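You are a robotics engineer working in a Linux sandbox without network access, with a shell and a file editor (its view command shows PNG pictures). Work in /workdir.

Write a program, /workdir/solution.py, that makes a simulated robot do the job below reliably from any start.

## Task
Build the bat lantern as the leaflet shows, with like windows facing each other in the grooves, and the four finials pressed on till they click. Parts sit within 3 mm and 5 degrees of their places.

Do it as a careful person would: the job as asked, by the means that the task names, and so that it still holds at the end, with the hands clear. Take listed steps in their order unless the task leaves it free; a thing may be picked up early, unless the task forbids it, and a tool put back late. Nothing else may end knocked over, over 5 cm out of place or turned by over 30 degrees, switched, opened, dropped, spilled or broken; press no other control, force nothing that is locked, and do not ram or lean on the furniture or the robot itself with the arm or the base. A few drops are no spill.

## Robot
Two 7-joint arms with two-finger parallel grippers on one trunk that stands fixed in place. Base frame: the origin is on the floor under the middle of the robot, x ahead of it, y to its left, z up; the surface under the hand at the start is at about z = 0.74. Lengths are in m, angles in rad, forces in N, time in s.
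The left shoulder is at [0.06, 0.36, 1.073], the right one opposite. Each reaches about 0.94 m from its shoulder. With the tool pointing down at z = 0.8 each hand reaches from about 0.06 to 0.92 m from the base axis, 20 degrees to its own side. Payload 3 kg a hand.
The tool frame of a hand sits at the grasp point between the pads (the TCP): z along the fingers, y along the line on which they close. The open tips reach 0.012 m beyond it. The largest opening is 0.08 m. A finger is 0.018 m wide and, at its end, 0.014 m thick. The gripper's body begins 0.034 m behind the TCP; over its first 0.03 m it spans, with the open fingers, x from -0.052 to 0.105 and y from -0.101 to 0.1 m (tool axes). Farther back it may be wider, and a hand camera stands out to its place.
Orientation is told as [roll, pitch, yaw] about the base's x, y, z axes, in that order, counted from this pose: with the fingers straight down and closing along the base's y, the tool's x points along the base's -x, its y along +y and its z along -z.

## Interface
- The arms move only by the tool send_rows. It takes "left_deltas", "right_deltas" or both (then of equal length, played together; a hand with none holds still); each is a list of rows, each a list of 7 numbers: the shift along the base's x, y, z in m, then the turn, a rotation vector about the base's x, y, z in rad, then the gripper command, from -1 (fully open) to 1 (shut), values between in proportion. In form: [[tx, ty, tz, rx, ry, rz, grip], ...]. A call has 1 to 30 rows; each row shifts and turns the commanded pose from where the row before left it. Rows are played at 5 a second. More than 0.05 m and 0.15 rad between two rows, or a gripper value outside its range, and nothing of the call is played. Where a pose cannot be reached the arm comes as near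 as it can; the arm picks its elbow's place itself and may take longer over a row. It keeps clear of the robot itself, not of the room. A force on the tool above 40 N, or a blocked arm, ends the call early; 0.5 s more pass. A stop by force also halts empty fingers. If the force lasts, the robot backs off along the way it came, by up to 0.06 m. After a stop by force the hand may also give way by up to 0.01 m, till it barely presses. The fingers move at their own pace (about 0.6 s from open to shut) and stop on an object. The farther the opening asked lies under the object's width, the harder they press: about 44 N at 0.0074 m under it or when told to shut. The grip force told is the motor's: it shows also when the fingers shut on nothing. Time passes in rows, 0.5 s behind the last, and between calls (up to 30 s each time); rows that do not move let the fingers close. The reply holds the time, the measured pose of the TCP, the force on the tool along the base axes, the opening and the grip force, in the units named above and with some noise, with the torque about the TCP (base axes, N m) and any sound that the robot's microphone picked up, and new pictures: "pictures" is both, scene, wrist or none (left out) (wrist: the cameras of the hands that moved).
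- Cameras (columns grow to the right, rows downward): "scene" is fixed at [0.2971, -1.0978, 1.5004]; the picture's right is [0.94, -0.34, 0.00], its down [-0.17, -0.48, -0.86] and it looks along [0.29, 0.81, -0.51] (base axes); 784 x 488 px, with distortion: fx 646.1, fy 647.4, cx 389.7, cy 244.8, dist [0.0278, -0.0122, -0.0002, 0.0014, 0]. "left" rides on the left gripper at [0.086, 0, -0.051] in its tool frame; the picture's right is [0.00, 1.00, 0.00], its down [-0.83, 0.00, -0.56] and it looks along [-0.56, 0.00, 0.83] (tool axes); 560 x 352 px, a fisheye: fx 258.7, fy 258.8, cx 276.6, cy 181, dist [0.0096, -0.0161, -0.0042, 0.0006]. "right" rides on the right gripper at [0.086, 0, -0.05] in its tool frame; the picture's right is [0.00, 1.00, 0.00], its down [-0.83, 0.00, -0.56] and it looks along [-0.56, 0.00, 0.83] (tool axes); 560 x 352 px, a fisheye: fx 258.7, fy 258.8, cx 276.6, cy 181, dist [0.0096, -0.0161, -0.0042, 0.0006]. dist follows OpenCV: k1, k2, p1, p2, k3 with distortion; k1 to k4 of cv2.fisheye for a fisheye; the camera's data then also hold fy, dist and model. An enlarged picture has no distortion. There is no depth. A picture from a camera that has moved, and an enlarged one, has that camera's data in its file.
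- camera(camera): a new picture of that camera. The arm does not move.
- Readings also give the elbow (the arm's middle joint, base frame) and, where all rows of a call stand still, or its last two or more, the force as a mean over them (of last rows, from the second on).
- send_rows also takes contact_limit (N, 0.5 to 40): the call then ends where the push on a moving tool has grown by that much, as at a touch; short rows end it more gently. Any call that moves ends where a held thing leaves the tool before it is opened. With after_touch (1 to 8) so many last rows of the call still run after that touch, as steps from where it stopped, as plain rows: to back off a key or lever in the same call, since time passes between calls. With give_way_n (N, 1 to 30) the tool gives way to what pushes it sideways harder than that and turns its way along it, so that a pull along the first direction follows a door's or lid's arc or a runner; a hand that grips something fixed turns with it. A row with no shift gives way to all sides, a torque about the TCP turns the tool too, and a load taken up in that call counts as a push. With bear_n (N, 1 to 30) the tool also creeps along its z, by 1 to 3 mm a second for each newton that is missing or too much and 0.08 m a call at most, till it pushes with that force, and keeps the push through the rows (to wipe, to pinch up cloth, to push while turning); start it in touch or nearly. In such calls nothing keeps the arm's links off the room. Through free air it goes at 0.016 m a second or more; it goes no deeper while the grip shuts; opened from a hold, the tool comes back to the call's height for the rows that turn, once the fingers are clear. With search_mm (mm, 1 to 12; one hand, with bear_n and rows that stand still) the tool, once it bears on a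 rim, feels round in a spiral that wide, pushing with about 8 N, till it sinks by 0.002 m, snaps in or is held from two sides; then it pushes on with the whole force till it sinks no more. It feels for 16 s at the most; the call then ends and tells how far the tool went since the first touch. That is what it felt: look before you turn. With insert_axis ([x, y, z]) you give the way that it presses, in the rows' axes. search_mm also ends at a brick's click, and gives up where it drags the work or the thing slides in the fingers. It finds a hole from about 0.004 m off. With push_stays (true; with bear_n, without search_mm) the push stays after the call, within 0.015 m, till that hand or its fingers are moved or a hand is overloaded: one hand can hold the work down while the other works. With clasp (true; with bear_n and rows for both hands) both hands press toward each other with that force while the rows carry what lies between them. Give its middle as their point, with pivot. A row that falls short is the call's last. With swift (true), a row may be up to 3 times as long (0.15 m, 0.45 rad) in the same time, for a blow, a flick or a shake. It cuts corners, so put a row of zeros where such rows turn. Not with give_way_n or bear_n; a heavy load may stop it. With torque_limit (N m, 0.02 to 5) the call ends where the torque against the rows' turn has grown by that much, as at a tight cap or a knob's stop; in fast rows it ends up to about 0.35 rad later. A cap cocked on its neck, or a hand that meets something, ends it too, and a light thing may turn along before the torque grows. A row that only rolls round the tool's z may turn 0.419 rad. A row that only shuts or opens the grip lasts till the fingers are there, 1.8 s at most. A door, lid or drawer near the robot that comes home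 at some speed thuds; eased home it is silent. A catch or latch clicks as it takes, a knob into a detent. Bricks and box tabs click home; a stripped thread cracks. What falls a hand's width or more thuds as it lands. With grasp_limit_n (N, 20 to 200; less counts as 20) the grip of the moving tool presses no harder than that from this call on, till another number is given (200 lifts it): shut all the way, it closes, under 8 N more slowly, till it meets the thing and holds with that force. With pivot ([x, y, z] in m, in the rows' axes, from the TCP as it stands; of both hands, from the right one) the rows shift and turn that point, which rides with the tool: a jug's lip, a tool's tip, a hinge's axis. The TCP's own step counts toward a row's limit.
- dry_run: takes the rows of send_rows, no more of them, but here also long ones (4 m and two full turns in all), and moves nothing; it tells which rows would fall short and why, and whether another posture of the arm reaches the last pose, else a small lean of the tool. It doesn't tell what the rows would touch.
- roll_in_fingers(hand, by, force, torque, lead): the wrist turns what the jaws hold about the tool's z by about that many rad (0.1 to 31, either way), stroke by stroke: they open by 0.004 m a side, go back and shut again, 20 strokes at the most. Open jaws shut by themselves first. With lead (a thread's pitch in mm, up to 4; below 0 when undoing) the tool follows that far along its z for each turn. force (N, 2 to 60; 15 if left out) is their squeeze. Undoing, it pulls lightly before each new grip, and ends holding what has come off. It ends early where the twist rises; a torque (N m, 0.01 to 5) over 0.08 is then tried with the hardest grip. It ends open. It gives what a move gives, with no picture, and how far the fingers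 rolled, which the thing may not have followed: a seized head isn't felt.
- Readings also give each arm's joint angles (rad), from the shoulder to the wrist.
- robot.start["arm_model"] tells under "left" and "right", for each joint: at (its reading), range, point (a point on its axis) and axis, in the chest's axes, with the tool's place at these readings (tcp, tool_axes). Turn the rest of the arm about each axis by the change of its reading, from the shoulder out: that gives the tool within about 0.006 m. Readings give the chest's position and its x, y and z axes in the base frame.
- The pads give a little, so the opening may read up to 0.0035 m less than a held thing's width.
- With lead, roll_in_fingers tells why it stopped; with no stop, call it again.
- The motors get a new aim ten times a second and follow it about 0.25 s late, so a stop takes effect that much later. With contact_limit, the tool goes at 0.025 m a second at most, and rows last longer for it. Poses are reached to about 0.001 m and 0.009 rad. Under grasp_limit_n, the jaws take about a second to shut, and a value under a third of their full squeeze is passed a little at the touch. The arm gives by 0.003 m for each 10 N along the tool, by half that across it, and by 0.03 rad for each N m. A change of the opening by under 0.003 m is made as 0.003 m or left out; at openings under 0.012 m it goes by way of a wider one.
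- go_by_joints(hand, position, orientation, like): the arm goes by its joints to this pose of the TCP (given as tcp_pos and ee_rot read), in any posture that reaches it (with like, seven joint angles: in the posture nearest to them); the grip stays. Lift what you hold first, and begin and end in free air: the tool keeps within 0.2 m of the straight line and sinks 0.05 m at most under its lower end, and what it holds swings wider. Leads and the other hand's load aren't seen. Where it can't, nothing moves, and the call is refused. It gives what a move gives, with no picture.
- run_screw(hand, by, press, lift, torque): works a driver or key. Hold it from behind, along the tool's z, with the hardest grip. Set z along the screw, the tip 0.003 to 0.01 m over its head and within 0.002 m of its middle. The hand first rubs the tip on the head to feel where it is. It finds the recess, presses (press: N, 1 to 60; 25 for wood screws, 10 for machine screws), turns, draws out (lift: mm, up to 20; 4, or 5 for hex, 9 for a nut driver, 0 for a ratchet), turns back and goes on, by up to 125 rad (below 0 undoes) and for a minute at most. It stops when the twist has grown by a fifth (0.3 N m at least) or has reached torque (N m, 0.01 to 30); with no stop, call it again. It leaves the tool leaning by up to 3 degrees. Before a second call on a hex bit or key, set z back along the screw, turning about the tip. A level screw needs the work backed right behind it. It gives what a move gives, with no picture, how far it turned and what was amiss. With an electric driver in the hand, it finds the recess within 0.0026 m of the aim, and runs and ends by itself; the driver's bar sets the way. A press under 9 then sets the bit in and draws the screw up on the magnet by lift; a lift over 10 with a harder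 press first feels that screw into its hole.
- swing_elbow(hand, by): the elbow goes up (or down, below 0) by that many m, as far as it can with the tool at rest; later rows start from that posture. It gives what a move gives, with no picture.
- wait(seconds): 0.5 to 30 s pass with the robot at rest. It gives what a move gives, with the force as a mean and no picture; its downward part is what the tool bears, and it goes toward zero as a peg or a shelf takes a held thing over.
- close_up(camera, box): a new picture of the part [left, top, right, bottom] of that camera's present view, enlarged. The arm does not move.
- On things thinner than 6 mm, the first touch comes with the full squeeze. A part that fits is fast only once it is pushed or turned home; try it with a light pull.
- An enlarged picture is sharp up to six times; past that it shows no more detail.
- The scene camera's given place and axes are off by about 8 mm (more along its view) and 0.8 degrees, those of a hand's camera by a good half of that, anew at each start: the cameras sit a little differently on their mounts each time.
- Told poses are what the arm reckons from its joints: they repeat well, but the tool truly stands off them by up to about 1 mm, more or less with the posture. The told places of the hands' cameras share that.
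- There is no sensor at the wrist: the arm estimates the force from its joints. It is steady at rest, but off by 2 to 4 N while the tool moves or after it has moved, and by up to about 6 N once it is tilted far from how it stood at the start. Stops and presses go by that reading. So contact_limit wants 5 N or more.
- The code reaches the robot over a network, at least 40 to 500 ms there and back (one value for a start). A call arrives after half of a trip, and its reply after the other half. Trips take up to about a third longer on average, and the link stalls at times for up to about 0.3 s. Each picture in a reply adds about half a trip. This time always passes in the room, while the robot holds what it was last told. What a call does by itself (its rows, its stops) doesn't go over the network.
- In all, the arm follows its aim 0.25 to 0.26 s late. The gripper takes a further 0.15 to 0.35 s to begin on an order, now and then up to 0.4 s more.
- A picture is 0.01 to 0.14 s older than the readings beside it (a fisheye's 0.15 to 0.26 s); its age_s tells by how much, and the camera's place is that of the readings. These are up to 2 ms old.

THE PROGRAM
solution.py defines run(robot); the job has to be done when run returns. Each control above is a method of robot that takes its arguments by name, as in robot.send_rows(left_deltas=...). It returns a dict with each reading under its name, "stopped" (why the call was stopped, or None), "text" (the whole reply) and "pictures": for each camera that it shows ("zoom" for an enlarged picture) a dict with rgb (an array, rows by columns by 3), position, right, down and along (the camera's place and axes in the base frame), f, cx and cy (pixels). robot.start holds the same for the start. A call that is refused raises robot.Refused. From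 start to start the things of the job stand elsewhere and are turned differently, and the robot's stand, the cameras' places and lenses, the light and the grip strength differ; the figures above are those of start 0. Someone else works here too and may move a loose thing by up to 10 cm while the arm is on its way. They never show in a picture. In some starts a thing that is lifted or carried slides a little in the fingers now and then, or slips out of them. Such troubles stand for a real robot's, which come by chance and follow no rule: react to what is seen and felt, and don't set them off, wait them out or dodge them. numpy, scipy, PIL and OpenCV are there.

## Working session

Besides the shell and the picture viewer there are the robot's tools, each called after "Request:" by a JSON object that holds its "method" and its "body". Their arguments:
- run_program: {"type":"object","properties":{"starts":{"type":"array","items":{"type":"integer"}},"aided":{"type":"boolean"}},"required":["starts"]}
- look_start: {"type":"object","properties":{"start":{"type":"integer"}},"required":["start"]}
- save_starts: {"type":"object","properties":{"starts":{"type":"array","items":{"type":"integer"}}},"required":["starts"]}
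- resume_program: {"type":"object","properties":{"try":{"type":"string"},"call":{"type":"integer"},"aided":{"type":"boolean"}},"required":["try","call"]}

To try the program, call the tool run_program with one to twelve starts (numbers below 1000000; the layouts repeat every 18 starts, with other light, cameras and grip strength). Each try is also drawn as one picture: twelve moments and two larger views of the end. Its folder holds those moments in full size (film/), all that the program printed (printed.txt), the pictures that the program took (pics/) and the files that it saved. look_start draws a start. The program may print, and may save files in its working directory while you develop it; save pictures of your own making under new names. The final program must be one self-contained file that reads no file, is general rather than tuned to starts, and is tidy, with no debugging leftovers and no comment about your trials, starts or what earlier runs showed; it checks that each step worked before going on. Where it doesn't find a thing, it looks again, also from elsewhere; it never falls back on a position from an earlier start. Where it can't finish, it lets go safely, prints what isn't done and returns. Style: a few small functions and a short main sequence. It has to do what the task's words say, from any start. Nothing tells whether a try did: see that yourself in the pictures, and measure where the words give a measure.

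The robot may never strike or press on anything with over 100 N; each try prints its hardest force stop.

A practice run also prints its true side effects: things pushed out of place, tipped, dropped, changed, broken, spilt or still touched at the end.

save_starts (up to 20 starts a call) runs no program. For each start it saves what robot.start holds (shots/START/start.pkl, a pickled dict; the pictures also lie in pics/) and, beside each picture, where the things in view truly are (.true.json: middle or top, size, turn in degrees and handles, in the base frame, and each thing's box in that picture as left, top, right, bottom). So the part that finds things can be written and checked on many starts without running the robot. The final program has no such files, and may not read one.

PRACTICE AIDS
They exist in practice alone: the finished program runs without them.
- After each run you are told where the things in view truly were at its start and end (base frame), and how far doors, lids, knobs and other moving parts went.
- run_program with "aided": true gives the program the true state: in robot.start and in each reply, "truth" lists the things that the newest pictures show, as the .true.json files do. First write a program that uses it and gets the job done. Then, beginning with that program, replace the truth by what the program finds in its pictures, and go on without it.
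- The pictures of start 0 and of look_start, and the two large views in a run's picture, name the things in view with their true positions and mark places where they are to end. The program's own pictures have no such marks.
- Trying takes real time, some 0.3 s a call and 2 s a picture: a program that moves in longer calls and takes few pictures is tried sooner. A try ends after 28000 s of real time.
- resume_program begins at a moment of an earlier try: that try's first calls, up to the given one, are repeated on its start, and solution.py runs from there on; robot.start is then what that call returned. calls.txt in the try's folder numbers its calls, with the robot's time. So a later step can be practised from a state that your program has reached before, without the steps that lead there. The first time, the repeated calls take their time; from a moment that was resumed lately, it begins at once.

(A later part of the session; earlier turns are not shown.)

View /workdir/runs/002_start0/pics/001_zoom.png

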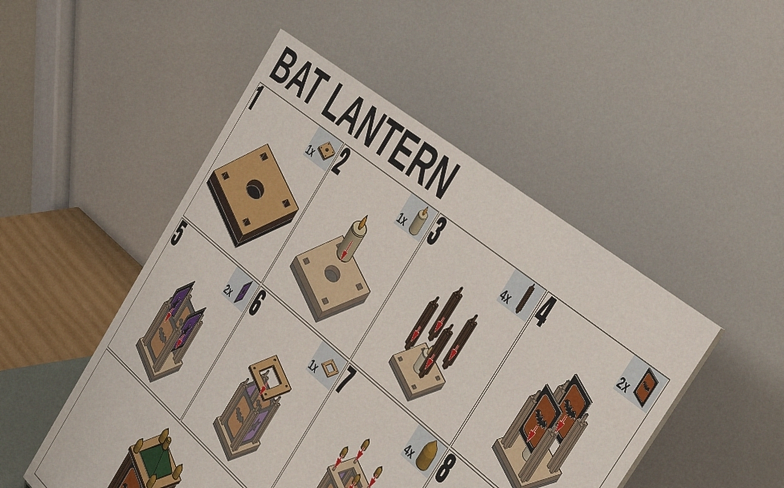

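View /workdir/runs/002_start0/pics/002_zoom.png

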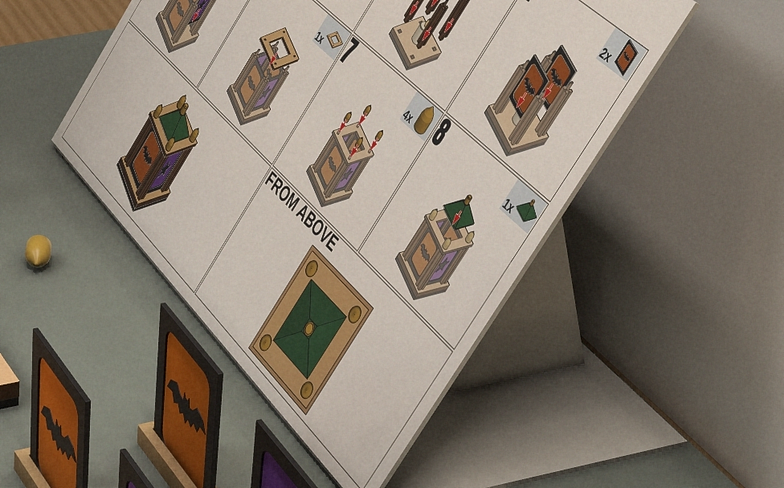

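View /workdir/runs/002_start0/pics/003_zoom.png

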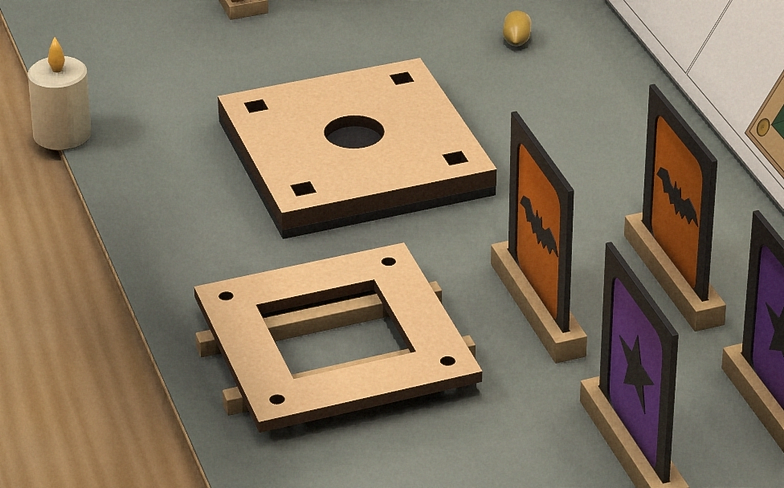

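View /workdir/runs/002_start0/pics/004_zoom.png

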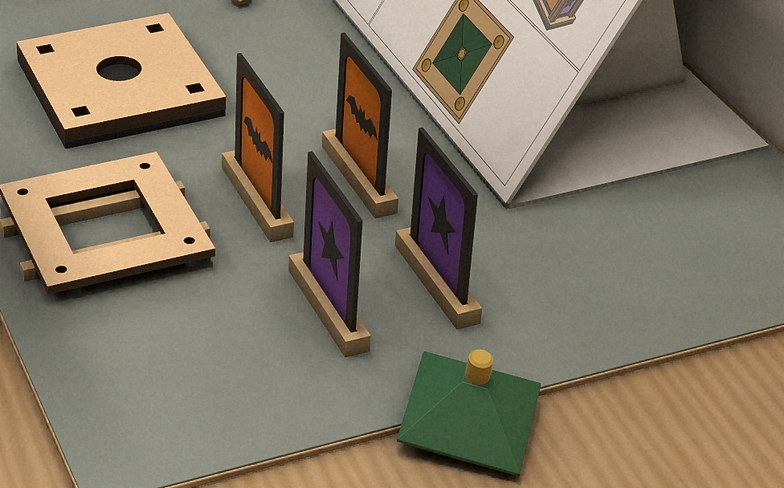

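View /workdir/runs/002_start0/film.png

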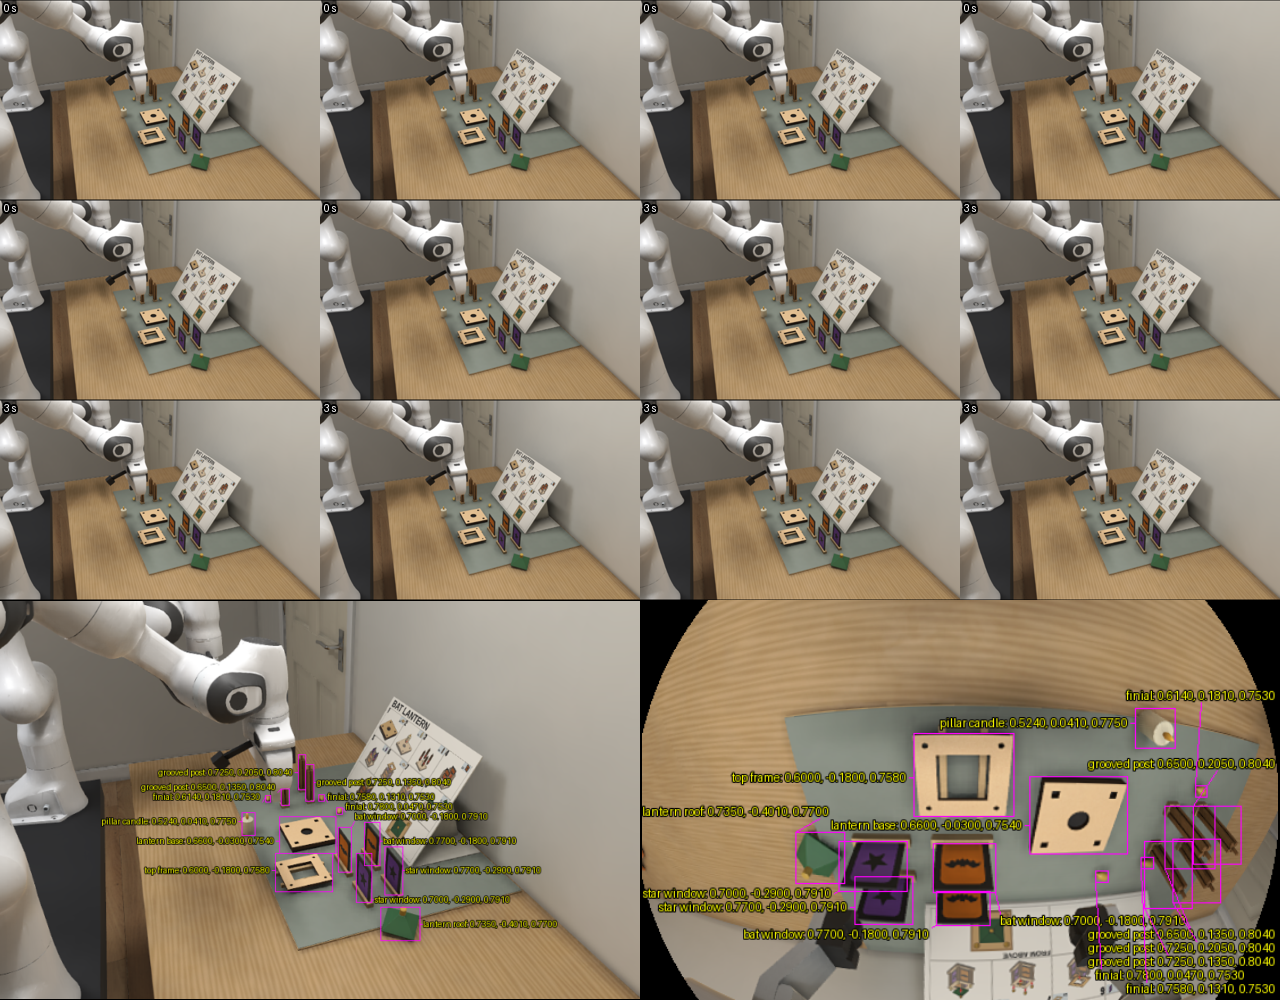

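```bash
cd /workdir; cat > /tmp/t.py <<'EOF'
import pickle, json, numpy as np, cv2
ims=[]
for s in range(18):
    d=pickle.load(open(f'shots/{s}/start.pkl','rb'))
    th={}
    for c in ['scene','left','right']:
        for t in json.load(open(f'shots/{s}/pics/000_{c}.true.json'))['things']:
            th[(t['name'],tuple(t['centre']))]=t
    print('==',s,d['left_tcp_pos'],d['right_tcp_pos'],d['chest position'],d['chest axes'][0], d['pictures']['scene']['position'])
    for k in sorted(th): 
        t=th[k]; print('   ',t['name'],t['centre'],t['yaw'],t['tilt'],t['foot_top_z'], t['size'] if s<2 else '')
    ims.append(d['pictures']['scene']['rgb'])
for k in range(3):
    g=np.vstack([np.hstack(ims[k*6+i*2:k*6+i*2+2]) for i in range(3)])
    cv2.imwrite(f'pics/ov{k}.png',g[:,:,::-1])
EOF
python3 /tmp/t.py
```

```text
== 0 [0.492, 0.2638, 1.0428] [0.5311, -0.182, 0.9987] [0.0001, 0.0001, 1.0729] [1.0, 0.0004, 0.0] [ 0.2971 -1.0978  1.5004]
    bat window [0.7, -0.18, 0.791] -90.0 0 [0.746, 0.836] [0.069, 0.003, 0.09]
    bat window [0.77, -0.18, 0.791] -90.0 0 [0.746, 0.836] [0.069, 0.003, 0.09]
    finial [0.614, 0.181, 0.753] -15.0 90 [0.744, 0.762] [0.015, 0.015, 0.022]
    finial [0.736, 0.24, 0.753] 7.0 90 [0.744, 0.762] [0.015, 0.015, 0.022]
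    finial [0.758, 0.131, 0.753] -10.0 90 [0.744, 0.762] [0.015, 0.015, 0.022]
    finial [0.78, 0.047, 0.753] -26.0 90 [0.744, 0.762] [0.015, 0.015, 0.022]
    grooved post [0.65, 0.135, 0.804] -90.0 0 [0.746, 0.862] [0.018, 0.018, 0.116]
    grooved post [0.65, 0.205, 0.804] -90.0 0 [0.746, 0.862] [0.018, 0.018, 0.116]
    grooved post [0.725, 0.135, 0.804] -90.0 0 [0.746, 0.862] [0.018, 0.018, 0.116]
    grooved post [0.725, 0.205, 0.804] -90.0 0 [0.746, 0.862] [0.018, 0.018, 0.116]
    lantern base [0.66, -0.03, 0.754] -90.0 0 [0.746, 0.762] [0.112, 0.112, 0.016]
    lantern roof [0.735, -0.401, 0.77] -38.0 7 [0.739, 0.801] [0.066, 0.066, 0.051]
    pillar candle [0.524, 0.041, 0.775] -52.0 0 [0.746, 0.805] [0.03, 0.03, 0.059]
    star window [0.7, -0.29, 0.791] -90.0 0 [0.746, 0.836] [0.069, 0.003, 0.09]
    star window [0.77, -0.29, 0.791] -90.0 0 [0.746, 0.836] [0.069, 0.003, 0.09]
    top frame [0.6, -0.18, 0.758] -90.0 0 [0.755, 0.761] [0.104, 0.104, 0.006]
== 1 [0.5034, 0.1886, 1.0249] [0.541, -0.2908, 1.0107] [-0.0001, 0.0001, 1.0729] [1.0, 0.0, 0.0] [0.4122 0.0377 1.7109]
    bat window [0.699, -0.23, 0.791] -90.0 1 [0.746, 0.836] [0.069, 0.003, 0.09]
    bat window [0.769, -0.23, 0.791] -90.0 1 [0.746, 0.836] [0.069, 0.003, 0.09]
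    finial [0.505, -0.094, 0.747] 125.0 90 [0.738, 0.756] [0.015, 0.015, 0.022]
    finial [0.648, 0.221, 0.753] -49.0 90 [0.746, 0.761] [0.015, 0.015, 0.022]
    finial [0.705, 0.24, 0.753] 38.0 90 [0.746, 0.761] [0.015, 0.015, 0.022]
    finial [0.776, -0.122, 0.753] -59.0 90 [0.746, 0.761] [0.015, 0.015, 0.022]
    grooved post [0.65, 0.085, 0.804] -90.0 0 [0.746, 0.862] [0.018, 0.018, 0.116]
    grooved post [0.65, 0.155, 0.804] -90.0 0 [0.746, 0.862] [0.018, 0.018, 0.116]
    grooved post [0.725, 0.085, 0.804] -90.0 0 [0.746, 0.862] [0.018, 0.018, 0.116]
    grooved post [0.725, 0.155, 0.804] -90.0 0 [0.746, 0.862] [0.018, 0.018, 0.116]
    lantern base [0.66, -0.08, 0.754] -90.0 0 [0.746, 0.762] [0.112, 0.112, 0.016]
    lantern roof [0.526, -0.382, 0.771] -5.0 0 [0.746, 0.797] [0.066, 0.066, 0.051]
    pillar candle [0.683, 0.043, 0.775] 108.0 0 [0.746, 0.805] [0.03, 0.03, 0.059]
    star window [0.699, -0.34, 0.791] -90.0 1 [0.746, 0.836] [0.069, 0.003, 0.09]
    star window [0.769, -0.34, 0.791] -90.0 1 [0.746, 0.836] [0.069, 0.003, 0.09]
    top frame [0.6, -0.23, 0.758] -90.0 0 [0.755, 0.761] [0.104, 0.104, 0.006]
== 2 [0.6575, 0.1596, 0.9973] [0.4829, -0.2591, 0.9955] [0.0, 0.0, 1.073] [1.0, 0.0004, 0.0] [ 0.4073 -0.2192  1.7136]
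    bat window [0.676, -0.219, 0.791] -97.0 1 [0.746, 0.836] 
    bat window [0.746, -0.228, 0.791] -97.0 1 [0.746, 0.836] 
    finial [0.663, 0.018, 0.753] -44.0 90 [0.746, 0.761] 
    finial [0.704, 0.056, 0.753] 22.0 90 [0.746, 0.761] 
    finial [0.754, -0.156, 0.753] 41.0 90 [0.746, 0.761] 
    finial [0.776, 0.022, 0.753] 34.0 90 [0.746, 0.761] 
    grooved post [0.669, 0.1, 0.804] -97.0 0 [0.746, 0.862] 
    grooved post [0.678, 0.169, 0.804] -97.0 0 [0.746, 0.862] 
    grooved post [0.743, 0.09, 0.804] -97.0 0 [0.746, 0.862] 
    grooved post [0.752, 0.16, 0.804] -97.0 0 [0.746, 0.862] 
    lantern base [0.657, -0.065, 0.754] -97.0 0 [0.746, 0.762] 
    lantern roof [0.71, -0.44, 0.771] 115.0 9 [0.739, 0.803] 
    pillar candle [0.563, 0.003, 0.775] 70.0 0 [0.746, 0.805] 
    star window [0.662, -0.328, 0.791] -97.0 1 [0.746, 0.836] 
    star window [0.732, -0.337, 0.791] -97.0 1 [0.746, 0.836] 
    top frame [0.578, -0.206, 0.758] -97.0 0 [0.755, 0.761] 
== 3 [0.5282, 0.3288, 0.9878] [0.5799, -0.1183, 0.9907] [-0.0001, -0.0001, 1.0729] [1.0, 0.0, 0.0] [0.5407 0.5125 1.5626]
    bat window [0.799, -0.08, 0.791] -90.0 1 [0.746, 0.836] 
    bat window [0.869, -0.08, 0.791] -90.0 1 [0.746, 0.836] 
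    finial [0.61, 0.277, 0.747] 103.0 90 [0.74, 0.755] 
    finial [0.642, 0.339, 0.753] 7.0 90 [0.746, 0.761] 
    finial [0.772, 0.27, 0.753] 23.0 90 [0.746, 0.761] 
    finial [0.817, 0.272, 0.753] 58.0 90 [0.746, 0.761] 
    grooved post [0.75, 0.235, 0.804] -90.0 0 [0.746, 0.862] 
    grooved post [0.75, 0.305, 0.804] -90.0 0 [0.746, 0.862] 
    grooved post [0.825, 0.235, 0.804] -90.0 0 [0.746, 0.862] 
    grooved post [0.825, 0.305, 0.804] -90.0 0 [0.746, 0.862] 
    lantern base [0.76, 0.07, 0.754] -90.0 0 [0.746, 0.762] 
    lantern roof [0.803, -0.288, 0.771] -126.0 0 [0.746, 0.797] 
    pillar candle [0.871, 0.336, 0.775] 145.0 0 [0.746, 0.805] 
    star window [0.799, -0.19, 0.791] -90.0 1 [0.746, 0.836] 
    star window [0.869, -0.19, 0.791] -90.0 1 [0.746, 0.836] 
    top frame [0.7, -0.08, 0.758] -90.0 0 [0.755, 0.761] 
== 4 [0.5801, 0.1784, 1.0026] [0.5308, -0.2401, 1.0188] [-0.0, -0.0, 1.073] [1.0, 0.0004, 0.0] [ 0.4557 -0.2743  1.7211]
    bat window [0.699, -0.23, 0.791] -90.0 1 [0.746, 0.836] 
    bat window [0.769, -0.23, 0.791] -90.0 1 [0.746, 0.836] 
    finial [0.528, -0.018, 0.753] 54.0 90 [0.746, 0.761] 
    finial [0.685, 0.307, 0.747] 111.0 90 [0.737, 0.758] 
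    finial [0.703, 0.227, 0.753] 18.0 90 [0.746, 0.761] 
    finial [0.812, 0.046, 0.753] -37.0 90 [0.746, 0.761] 
    grooved post [0.65, 0.085, 0.804] -90.0 0 [0.746, 0.862] 
    grooved post [0.65, 0.155, 0.804] -90.0 0 [0.746, 0.862] 
    grooved post [0.725, 0.085, 0.804] -90.0 0 [0.746, 0.862] 
    grooved post [0.725, 0.155, 0.804] -90.0 0 [0.746, 0.862] 
    lantern base [0.66, -0.08, 0.754] -90.0 0 [0.746, 0.762] 
    lantern roof [0.638, -0.37, 0.771] -172.0 0 [0.746, 0.797] 
    pillar candle [0.54, 0.054, 0.775] 58.0 0 [0.746, 0.805] 
    star window [0.699, -0.34, 0.791] -90.0 1 [0.746, 0.836] 
    star window [0.769, -0.34, 0.791] -90.0 1 [0.746, 0.836] 
    top frame [0.6, -0.23, 0.758] -90.0 0 [0.755, 0.761] 
== 5 [0.5587, 0.2285, 1.0083] [0.6229, -0.2618, 1.0886] [-0.0001, -0.0, 1.073] [1.0, 0.0004, 0.0] [0.363  0.016  1.7415]
    bat window [0.736, -0.131, 0.791] -90.0 1 [0.746, 0.836] 
    bat window [0.807, -0.131, 0.791] -90.0 0 [0.746, 0.836] 
    finial [0.603, 0.27, 0.753] 61.0 90 [0.744, 0.762] 
    finial [0.669, 0.358, 0.753] -7.0 90 [0.744, 0.762] 
    finial [0.792, 0.26, 0.753] -59.0 90 [0.744, 0.762] 
    finial [0.797, 0.171, 0.753] -49.0 90 [0.744, 0.762] 
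    grooved post [0.686, 0.184, 0.804] -90.0 0 [0.746, 0.862] 
    grooved post [0.686, 0.254, 0.804] -90.0 0 [0.746, 0.862] 
    grooved post [0.761, 0.184, 0.804] -90.0 0 [0.746, 0.862] 
    grooved post [0.761, 0.254, 0.804] -90.0 0 [0.746, 0.862] 
    lantern base [0.696, 0.019, 0.754] -90.0 0 [0.746, 0.762] 
    lantern roof [0.64, -0.333, 0.771] -54.0 0 [0.746, 0.797] 
    pillar candle [0.603, 0.396, 0.772] 5.0 14 [0.739, 0.804] 
    star window [0.736, -0.241, 0.791] -90.0 1 [0.746, 0.836] 
    star window [0.807, -0.241, 0.791] -90.0 0 [0.746, 0.836] 
    top frame [0.637, -0.132, 0.758] -90.0 0 [0.755, 0.761] 
== 6 [0.3371, 0.6753, 0.9918] [0.6498, -0.2483, 1.0863] [0.0001, 0.0001, 1.073] [1.0, 0.0004, 0.0] [0.1902 0.6942 1.6735]
    bat window [0.658, -0.103, 0.791] -93.0 1 [0.746, 0.836] 
    bat window [0.728, -0.107, 0.791] -93.0 1 [0.746, 0.836] 
    finial [0.512, 0.041, 0.753] -44.0 90 [0.746, 0.761] 
    finial [0.547, 0.038, 0.753] 48.0 90 [0.746, 0.761] 
    finial [0.593, 0.358, 0.753] 4.0 90 [0.746, 0.761] 
    finial [0.748, 0.276, 0.753] -108.0 90 [0.746, 0.761] 
    grooved post [0.623, 0.213, 0.804] -93.0 0 [0.746, 0.862] 
    grooved post [0.626, 0.283, 0.804] -93.0 0 [0.746, 0.862] 
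    grooved post [0.698, 0.21, 0.804] -93.0 0 [0.746, 0.862] 
    grooved post [0.701, 0.28, 0.804] -93.0 0 [0.746, 0.862] 
    lantern base [0.626, 0.048, 0.754] -93.0 0 [0.746, 0.762] 
    lantern roof [0.513, -0.221, 0.771] -110.0 0 [0.746, 0.797] 
    pillar candle [0.682, 0.339, 0.775] -109.0 0 [0.746, 0.805] 
    star window [0.653, -0.213, 0.791] -93.0 1 [0.746, 0.836] 
    star window [0.724, -0.216, 0.791] -93.0 1 [0.746, 0.836] 
    top frame [0.559, -0.099, 0.758] -93.0 0 [0.755, 0.761] 
== 7 [0.4754, 0.2092, 1.052] [0.5142, -0.207, 1.0764] [0.0002, 0.0001, 1.0731] [1.0, 0.0004, 0.0] [0.412  0.5281 1.5415]
    bat window [0.702, -0.158, 0.791] -87.0 2 [0.746, 0.836] 
    bat window [0.772, -0.154, 0.791] -87.0 3 [0.746, 0.836] 
    finial [0.672, 0.324, 0.753] -45.0 90 [0.744, 0.762] 
    finial [0.687, 0.272, 0.753] 72.0 90 [0.744, 0.762] 
    finial [0.735, 0.085, 0.753] -1.0 90 [0.744, 0.762] 
    finial [0.764, 0.309, 0.753] 13.0 90 [0.744, 0.762] 
    grooved post [0.633, 0.224, 0.804] -87.0 0 [0.746, 0.862] 
    grooved post [0.636, 0.154, 0.804] -87.0 0 [0.746, 0.862] 
    grooved post [0.708, 0.228, 0.804] -87.0 0 [0.746, 0.862] 
    grooved post [0.711, 0.158, 0.804] -87.0 0 [0.746, 0.862] 
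    lantern base [0.654, -0.01, 0.754] -87.0 0 [0.746, 0.762] 
    lantern roof [0.671, -0.374, 0.771] -126.0 9 [0.739, 0.803] 
    pillar candle [0.651, 0.101, 0.775] -6.0 0 [0.746, 0.805] 
    star window [0.707, -0.268, 0.791] -87.0 2 [0.746, 0.836] 
    star window [0.775, -0.264, 0.791] -87.0 0 [0.746, 0.836] 
    top frame [0.601, -0.163, 0.758] -87.0 0 [0.755, 0.761] 
== 8 [0.5311, 0.3092, 1.033] [0.6317, -0.1845, 1.0683] [-0.0, -0.0, 1.0731] [1.0, 0.0004, 0.0] [ 0.2559 -0.9468  1.4824]
    bat window [0.679, -0.121, 0.791] -88.0 1 [0.746, 0.836] 
    bat window [0.749, -0.118, 0.791] -88.0 1 [0.746, 0.836] 
    finial [0.531, -0.049, 0.753] -26.0 90 [0.746, 0.761] 
    finial [0.537, 0.307, 0.753] 51.0 90 [0.746, 0.761] 
    finial [0.648, 0.149, 0.753] -3.0 90 [0.746, 0.761] 
    finial [0.772, 0.277, 0.753] -28.0 90 [0.746, 0.761] 
    grooved post [0.615, 0.262, 0.804] -88.0 0 [0.746, 0.862] 
    grooved post [0.618, 0.192, 0.804] -88.0 0 [0.746, 0.862] 
    grooved post [0.69, 0.265, 0.804] -88.0 0 [0.746, 0.862] 
    grooved post [0.693, 0.195, 0.804] -88.0 0 [0.746, 0.862] 
    lantern base [0.634, 0.028, 0.754] -88.0 0 [0.746, 0.762] 
    lantern roof [0.529, -0.263, 0.771] 163.0 0 [0.746, 0.797] 
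    pillar candle [0.731, 0.085, 0.775] 73.0 0 [0.746, 0.805] 
    star window [0.683, -0.23, 0.791] -88.0 1 [0.746, 0.836] 
    star window [0.753, -0.228, 0.791] -88.0 1 [0.746, 0.836] 
    top frame [0.58, -0.124, 0.758] -88.0 0 [0.755, 0.761] 
== 9 [0.5672, 0.1742, 0.9929] [0.5694, -0.3206, 1.0361] [-0.0001, -0.0002, 1.073] [1.0, 0.0004, 0.0] [ 0.0294 -0.5776  1.3787]
    bat window [0.611, -0.267, 0.791] -97.0 1 [0.746, 0.836] 
    bat window [0.681, -0.275, 0.791] -97.0 1 [0.746, 0.836] 
    finial [0.517, -0.008, 0.753] -72.0 90 [0.746, 0.761] 
    finial [0.645, 0.237, 0.753] 13.0 90 [0.746, 0.761] 
    finial [0.667, -0.167, 0.753] -56.0 90 [0.746, 0.761] 
    finial [0.762, 0.098, 0.753] -23.0 90 [0.746, 0.761] 
    grooved post [0.598, 0.051, 0.804] -97.0 0 [0.746, 0.862] 
    grooved post [0.606, 0.121, 0.804] -97.0 0 [0.746, 0.862] 
    grooved post [0.673, 0.043, 0.804] -97.0 0 [0.746, 0.862] 
    grooved post [0.681, 0.112, 0.804] -97.0 0 [0.746, 0.862] 
    lantern base [0.589, -0.114, 0.754] -97.0 0 [0.746, 0.762] 
    lantern roof [0.401, -0.354, 0.769] 79.0 7 [0.739, 0.799] 
    pillar candle [0.704, 0.199, 0.775] 176.0 0 [0.746, 0.805] 
    star window [0.598, -0.376, 0.791] -97.0 1 [0.746, 0.836] 
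    star window [0.668, -0.385, 0.791] -97.0 1 [0.746, 0.836] 
    top frame [0.513, -0.256, 0.758] -97.0 0 [0.755, 0.761] 
== 10 [0.4932, 0.2366, 0.9971] [0.6423, -0.2646, 1.0684] [0.0001, 0.0001, 1.073] [1.0, 0.0, 0.0] [0.4654 0.4706 1.535 ]
    bat window [0.699, -0.18, 0.791] -90.0 1 [0.746, 0.836] 
    bat window [0.77, -0.18, 0.791] -90.0 0 [0.746, 0.836] 
    finial [0.504, 0.181, 0.747] 126.0 93 [0.736, 0.759] 
    finial [0.579, -0.077, 0.753] 44.0 90 [0.744, 0.762] 
    finial [0.668, 0.081, 0.753] 33.0 90 [0.744, 0.762] 
    finial [0.762, 0.188, 0.753] -34.0 90 [0.744, 0.762] 
    grooved post [0.65, 0.135, 0.804] -90.0 0 [0.746, 0.862] 
    grooved post [0.65, 0.205, 0.804] -90.0 0 [0.746, 0.862] 
    grooved post [0.725, 0.135, 0.804] -90.0 0 [0.746, 0.862] 
    grooved post [0.725, 0.205, 0.804] -90.0 0 [0.746, 0.862] 
    lantern base [0.66, -0.03, 0.754] -90.0 0 [0.746, 0.762] 
    lantern roof [0.556, -0.307, 0.771] 160.0 0 [0.746, 0.797] 
    pillar candle [0.767, -0.003, 0.775] -21.0 0 [0.746, 0.805] 
    star window [0.699, -0.29, 0.791] -90.0 1 [0.746, 0.836] 
    star window [0.77, -0.29, 0.791] -90.0 0 [0.746, 0.836] 
    top frame [0.6, -0.18, 0.758] -90.0 0 [0.755, 0.761] 
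== 11 [0.6465, 0.2523, 1.0306] [0.5358, -0.2451, 1.0528] [0.0, 0.0, 1.073] [1.0, 0.0, 0.0] [ 0.4665 -0.1711  1.776 ]
    bat window [0.761, -0.205, 0.791] -93.0 1 [0.746, 0.836] 
    bat window [0.832, -0.209, 0.791] -93.0 1 [0.746, 0.836] 
    finial [0.681, 0.232, 0.753] -63.0 90 [0.746, 0.761] 
    finial [0.772, 0.026, 0.753] -34.0 90 [0.746, 0.761] 
    finial [0.831, 0.285, 0.753] 1.0 90 [0.746, 0.761] 
    finial [0.833, -0.01, 0.753] -69.0 90 [0.746, 0.761] 
    grooved post [0.73, 0.112, 0.804] -93.0 0 [0.746, 0.862] 
    grooved post [0.734, 0.182, 0.804] -93.0 0 [0.746, 0.862] 
    grooved post [0.805, 0.108, 0.804] -93.0 0 [0.746, 0.862] 
    grooved post [0.809, 0.178, 0.804] -93.0 0 [0.746, 0.862] 
    lantern base [0.731, -0.053, 0.754] -93.0 0 [0.746, 0.762] 
    lantern roof [0.724, -0.43, 0.77] 42.0 6 [0.739, 0.8] 
    pillar candle [0.611, 0.089, 0.775] -84.0 0 [0.746, 0.805] 
    star window [0.755, -0.315, 0.791] -93.0 1 [0.746, 0.836] 
    star window [0.826, -0.319, 0.791] -93.0 1 [0.746, 0.836] 
    top frame [0.663, -0.199, 0.758] -93.0 0 [0.755, 0.761] 
== 12 [0.6205, 0.2908, 1.0297] [0.5157, -0.1912, 1.0688] [0.0, -0.0, 1.0728] [1.0, 0.0, 0.0] [0.4378 0.0343 1.7365]
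    bat window [0.71, -0.162, 0.791] -90.0 1 [0.746, 0.836] 
    bat window [0.781, -0.162, 0.791] -90.0 1 [0.746, 0.836] 
    finial [0.64, 0.277, 0.753] -42.0 90 [0.746, 0.761] 
    finial [0.731, 0.07, 0.753] -53.0 90 [0.746, 0.761] 
    finial [0.77, 0.03, 0.753] -56.0 90 [0.746, 0.761] 
    finial [0.801, 0.092, 0.753] -41.0 90 [0.746, 0.761] 
    grooved post [0.659, 0.222, 0.804] -90.0 0 [0.746, 0.862] 
    grooved post [0.66, 0.152, 0.804] -90.0 0 [0.746, 0.862] 
    grooved post [0.734, 0.223, 0.804] -90.0 0 [0.746, 0.862] 
    grooved post [0.735, 0.153, 0.804] -90.0 0 [0.746, 0.862] 
    lantern base [0.671, -0.012, 0.754] -90.0 0 [0.746, 0.762] 
    lantern roof [0.616, -0.377, 0.771] -139.0 9 [0.739, 0.803] 
    pillar candle [0.57, 0.145, 0.775] -144.0 0 [0.746, 0.805] 
    star window [0.711, -0.272, 0.791] -90.0 1 [0.746, 0.836] 
    star window [0.781, -0.272, 0.791] -90.0 1 [0.746, 0.836] 
    top frame [0.611, -0.163, 0.758] -90.0 0 [0.755, 0.761] 
== 13 [0.5892, 0.2011, 1.0124] [0.5026, -0.2581, 1.0738] [0.0, -0.0001, 1.073] [1.0, 0.0004, 0.0] [ 0.4922 -0.7368  1.349 ]
    bat window [0.748, -0.208, 0.791] -90.0 1 [0.746, 0.836] 
    bat window [0.819, -0.207, 0.791] -90.0 1 [0.746, 0.836] 
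    finial [0.6, 0.224, 0.753] 52.0 90 [0.746, 0.761] 
    finial [0.727, 0.282, 0.753] 51.0 90 [0.746, 0.761] 
    finial [0.809, 0.013, 0.753] 29.0 90 [0.746, 0.761] 
    finial [0.823, 0.217, 0.753] -37.0 90 [0.746, 0.761] 
    grooved post [0.697, 0.177, 0.804] -90.0 0 [0.746, 0.862] 
    grooved post [0.698, 0.107, 0.804] -90.0 0 [0.746, 0.862] 
    grooved post [0.772, 0.177, 0.804] -90.0 0 [0.746, 0.862] 
    grooved post [0.773, 0.107, 0.804] -90.0 0 [0.746, 0.862] 
    lantern base [0.708, -0.058, 0.754] -90.0 0 [0.746, 0.762] 
    lantern roof [0.702, -0.33, 0.771] 92.0 0 [0.746, 0.797] 
    pillar candle [0.822, -0.047, 0.775] 131.0 0 [0.746, 0.805] 
    star window [0.749, -0.318, 0.791] -90.0 1 [0.746, 0.836] 
    star window [0.819, -0.317, 0.791] -90.0 1 [0.746, 0.836] 
    top frame [0.649, -0.208, 0.758] -90.0 0 [0.755, 0.761] 
== 14 [0.4717, 0.2462, 1.0633] [0.5299, -0.2721, 1.0277] [-0.0002, -0.0, 1.0731] [1.0, 0.0004, 0.0] [0.4261 0.1545 1.7183]
    bat window [0.683, -0.158, 0.791] -90.0 1 [0.746, 0.836] 
    bat window [0.754, -0.158, 0.791] -90.0 1 [0.746, 0.836] 
    finial [0.64, 0.098, 0.753] -38.0 90 [0.746, 0.761] 
    finial [0.709, 0.088, 0.753] 1.0 90 [0.746, 0.761] 
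    finial [0.711, 0.322, 0.753] -23.0 90 [0.746, 0.761] 
    finial [0.736, 0.191, 0.753] 60.0 90 [0.746, 0.761] 
    grooved post [0.635, 0.157, 0.804] -90.0 0 [0.746, 0.862] 
    grooved post [0.635, 0.227, 0.804] -90.0 0 [0.746, 0.862] 
    grooved post [0.71, 0.157, 0.804] -90.0 0 [0.746, 0.862] 
    grooved post [0.71, 0.227, 0.804] -90.0 0 [0.746, 0.862] 
    lantern base [0.645, -0.008, 0.754] -90.0 0 [0.746, 0.762] 
    lantern roof [0.54, -0.285, 0.771] -125.0 0 [0.746, 0.797] 
    pillar candle [0.522, 0.317, 0.775] 59.0 0 [0.746, 0.805] 
    star window [0.683, -0.268, 0.791] -90.0 1 [0.746, 0.836] 
    star window [0.754, -0.268, 0.791] -90.0 1 [0.746, 0.836] 
    top frame [0.584, -0.158, 0.758] -90.0 0 [0.755, 0.761] 
== 15 [0.6172, 0.299, 1.0507] [0.4916, -0.1697, 1.0188] [-0.0001, 0.0, 1.073] [1.0, 0.0, 0.0] [ 0.5044 -0.5714  1.55  ]
    bat window [0.753, -0.162, 0.791] -89.0 1 [0.746, 0.836] 
    bat window [0.824, -0.161, 0.791] -89.0 1 [0.746, 0.836] 
    finial [0.577, 0.318, 0.753] 8.0 90 [0.746, 0.761] 
    finial [0.623, 0.255, 0.753] -18.0 90 [0.746, 0.761] 
    finial [0.628, 0.299, 0.753] 43.0 90 [0.746, 0.761] 
    finial [0.831, 0.175, 0.753] 57.0 90 [0.746, 0.761] 
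    grooved post [0.699, 0.222, 0.804] -89.0 0 [0.746, 0.862] 
    grooved post [0.7, 0.152, 0.804] -89.0 0 [0.746, 0.862] 
    grooved post [0.774, 0.223, 0.804] -89.0 0 [0.746, 0.862] 
    grooved post [0.775, 0.153, 0.804] -89.0 0 [0.746, 0.862] 
    lantern base [0.712, -0.013, 0.754] -89.0 0 [0.746, 0.762] 
    lantern roof [0.589, -0.335, 0.771] -104.0 0 [0.746, 0.797] 
    pillar candle [0.743, 0.274, 0.775] -67.0 0 [0.746, 0.805] 
    star window [0.755, -0.272, 0.791] -89.0 1 [0.746, 0.836] 
    star window [0.825, -0.271, 0.791] -89.0 1 [0.746, 0.836] 
    top frame [0.654, -0.164, 0.758] -89.0 0 [0.755, 0.761] 
== 16 [0.5393, 0.1198, 1.0912] [0.5007, -0.3581, 1.0549] [-0.0001, 0.0003, 1.0731] [1.0, 0.0004, 0.0] [ 0.4039 -0.2926  1.7255]
    bat window [0.699, -0.28, 0.791] -90.0 1 [0.746, 0.836] 
    bat window [0.769, -0.28, 0.791] -90.0 1 [0.746, 0.836] 
    finial [0.538, -0.173, 0.753] 21.0 90 [0.746, 0.761] 
    finial [0.665, 0.222, 0.753] -85.0 90 [0.746, 0.761] 
    finial [0.727, -0.037, 0.753] 19.0 90 [0.746, 0.761] 
    finial [0.805, -0.045, 0.753] 52.0 90 [0.746, 0.761] 
    grooved post [0.65, 0.035, 0.804] -90.0 0 [0.746, 0.862] 
    grooved post [0.65, 0.105, 0.804] -90.0 0 [0.746, 0.862] 
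    grooved post [0.725, 0.035, 0.804] -90.0 0 [0.746, 0.862] 
    grooved post [0.725, 0.105, 0.804] -90.0 0 [0.746, 0.862] 
    lantern base [0.66, -0.13, 0.754] -90.0 0 [0.746, 0.762] 
    lantern roof [0.627, -0.447, 0.771] -127.0 0 [0.746, 0.797] 
    pillar candle [0.477, -0.064, 0.755] 89.0 90 [0.734, 0.776] 
    star window [0.699, -0.39, 0.791] -90.0 1 [0.746, 0.836] 
    star window [0.769, -0.39, 0.791] -90.0 1 [0.746, 0.836] 
    top frame [0.6, -0.28, 0.758] -90.0 0 [0.755, 0.761] 
== 17 [0.5853, 0.2624, 1.0071] [0.5327, -0.2656, 1.0503] [0.0001, -0.0001, 1.0731] [1.0, 0.0, 0.0] [0.4492 0.0061 1.6992]
    bat window [0.695, -0.163, 0.791] -92.0 1 [0.746, 0.836] 
    bat window [0.765, -0.165, 0.791] -92.0 1 [0.746, 0.836] 
    finial [0.515, 0.204, 0.747] 97.0 90 [0.738, 0.756] 
    finial [0.567, 0.036, 0.753] 45.0 90 [0.746, 0.761] 
    finial [0.686, 0.143, 0.753] -15.0 90 [0.746, 0.761] 
    finial [0.791, 0.047, 0.753] -84.0 90 [0.746, 0.761] 
    grooved post [0.655, 0.154, 0.804] -92.0 0 [0.746, 0.862] 
    grooved post [0.657, 0.224, 0.804] -92.0 0 [0.746, 0.862] 
    grooved post [0.73, 0.152, 0.804] -92.0 0 [0.746, 0.862] 
    grooved post [0.732, 0.222, 0.804] -92.0 0 [0.746, 0.862] 
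    lantern base [0.66, -0.012, 0.754] -92.0 0 [0.746, 0.762] 
    lantern roof [0.523, -0.342, 0.771] 142.0 0 [0.746, 0.797] 
    pillar candle [0.782, -0.086, 0.775] -68.0 0 [0.746, 0.805] 
    star window [0.692, -0.273, 0.791] -92.0 1 [0.746, 0.836] 
    star window [0.762, -0.274, 0.791] -92.0 1 [0.746, 0.836] 
    top frame [0.596, -0.16, 0.758] -92.0 0 [0.755, 0.761] 
```

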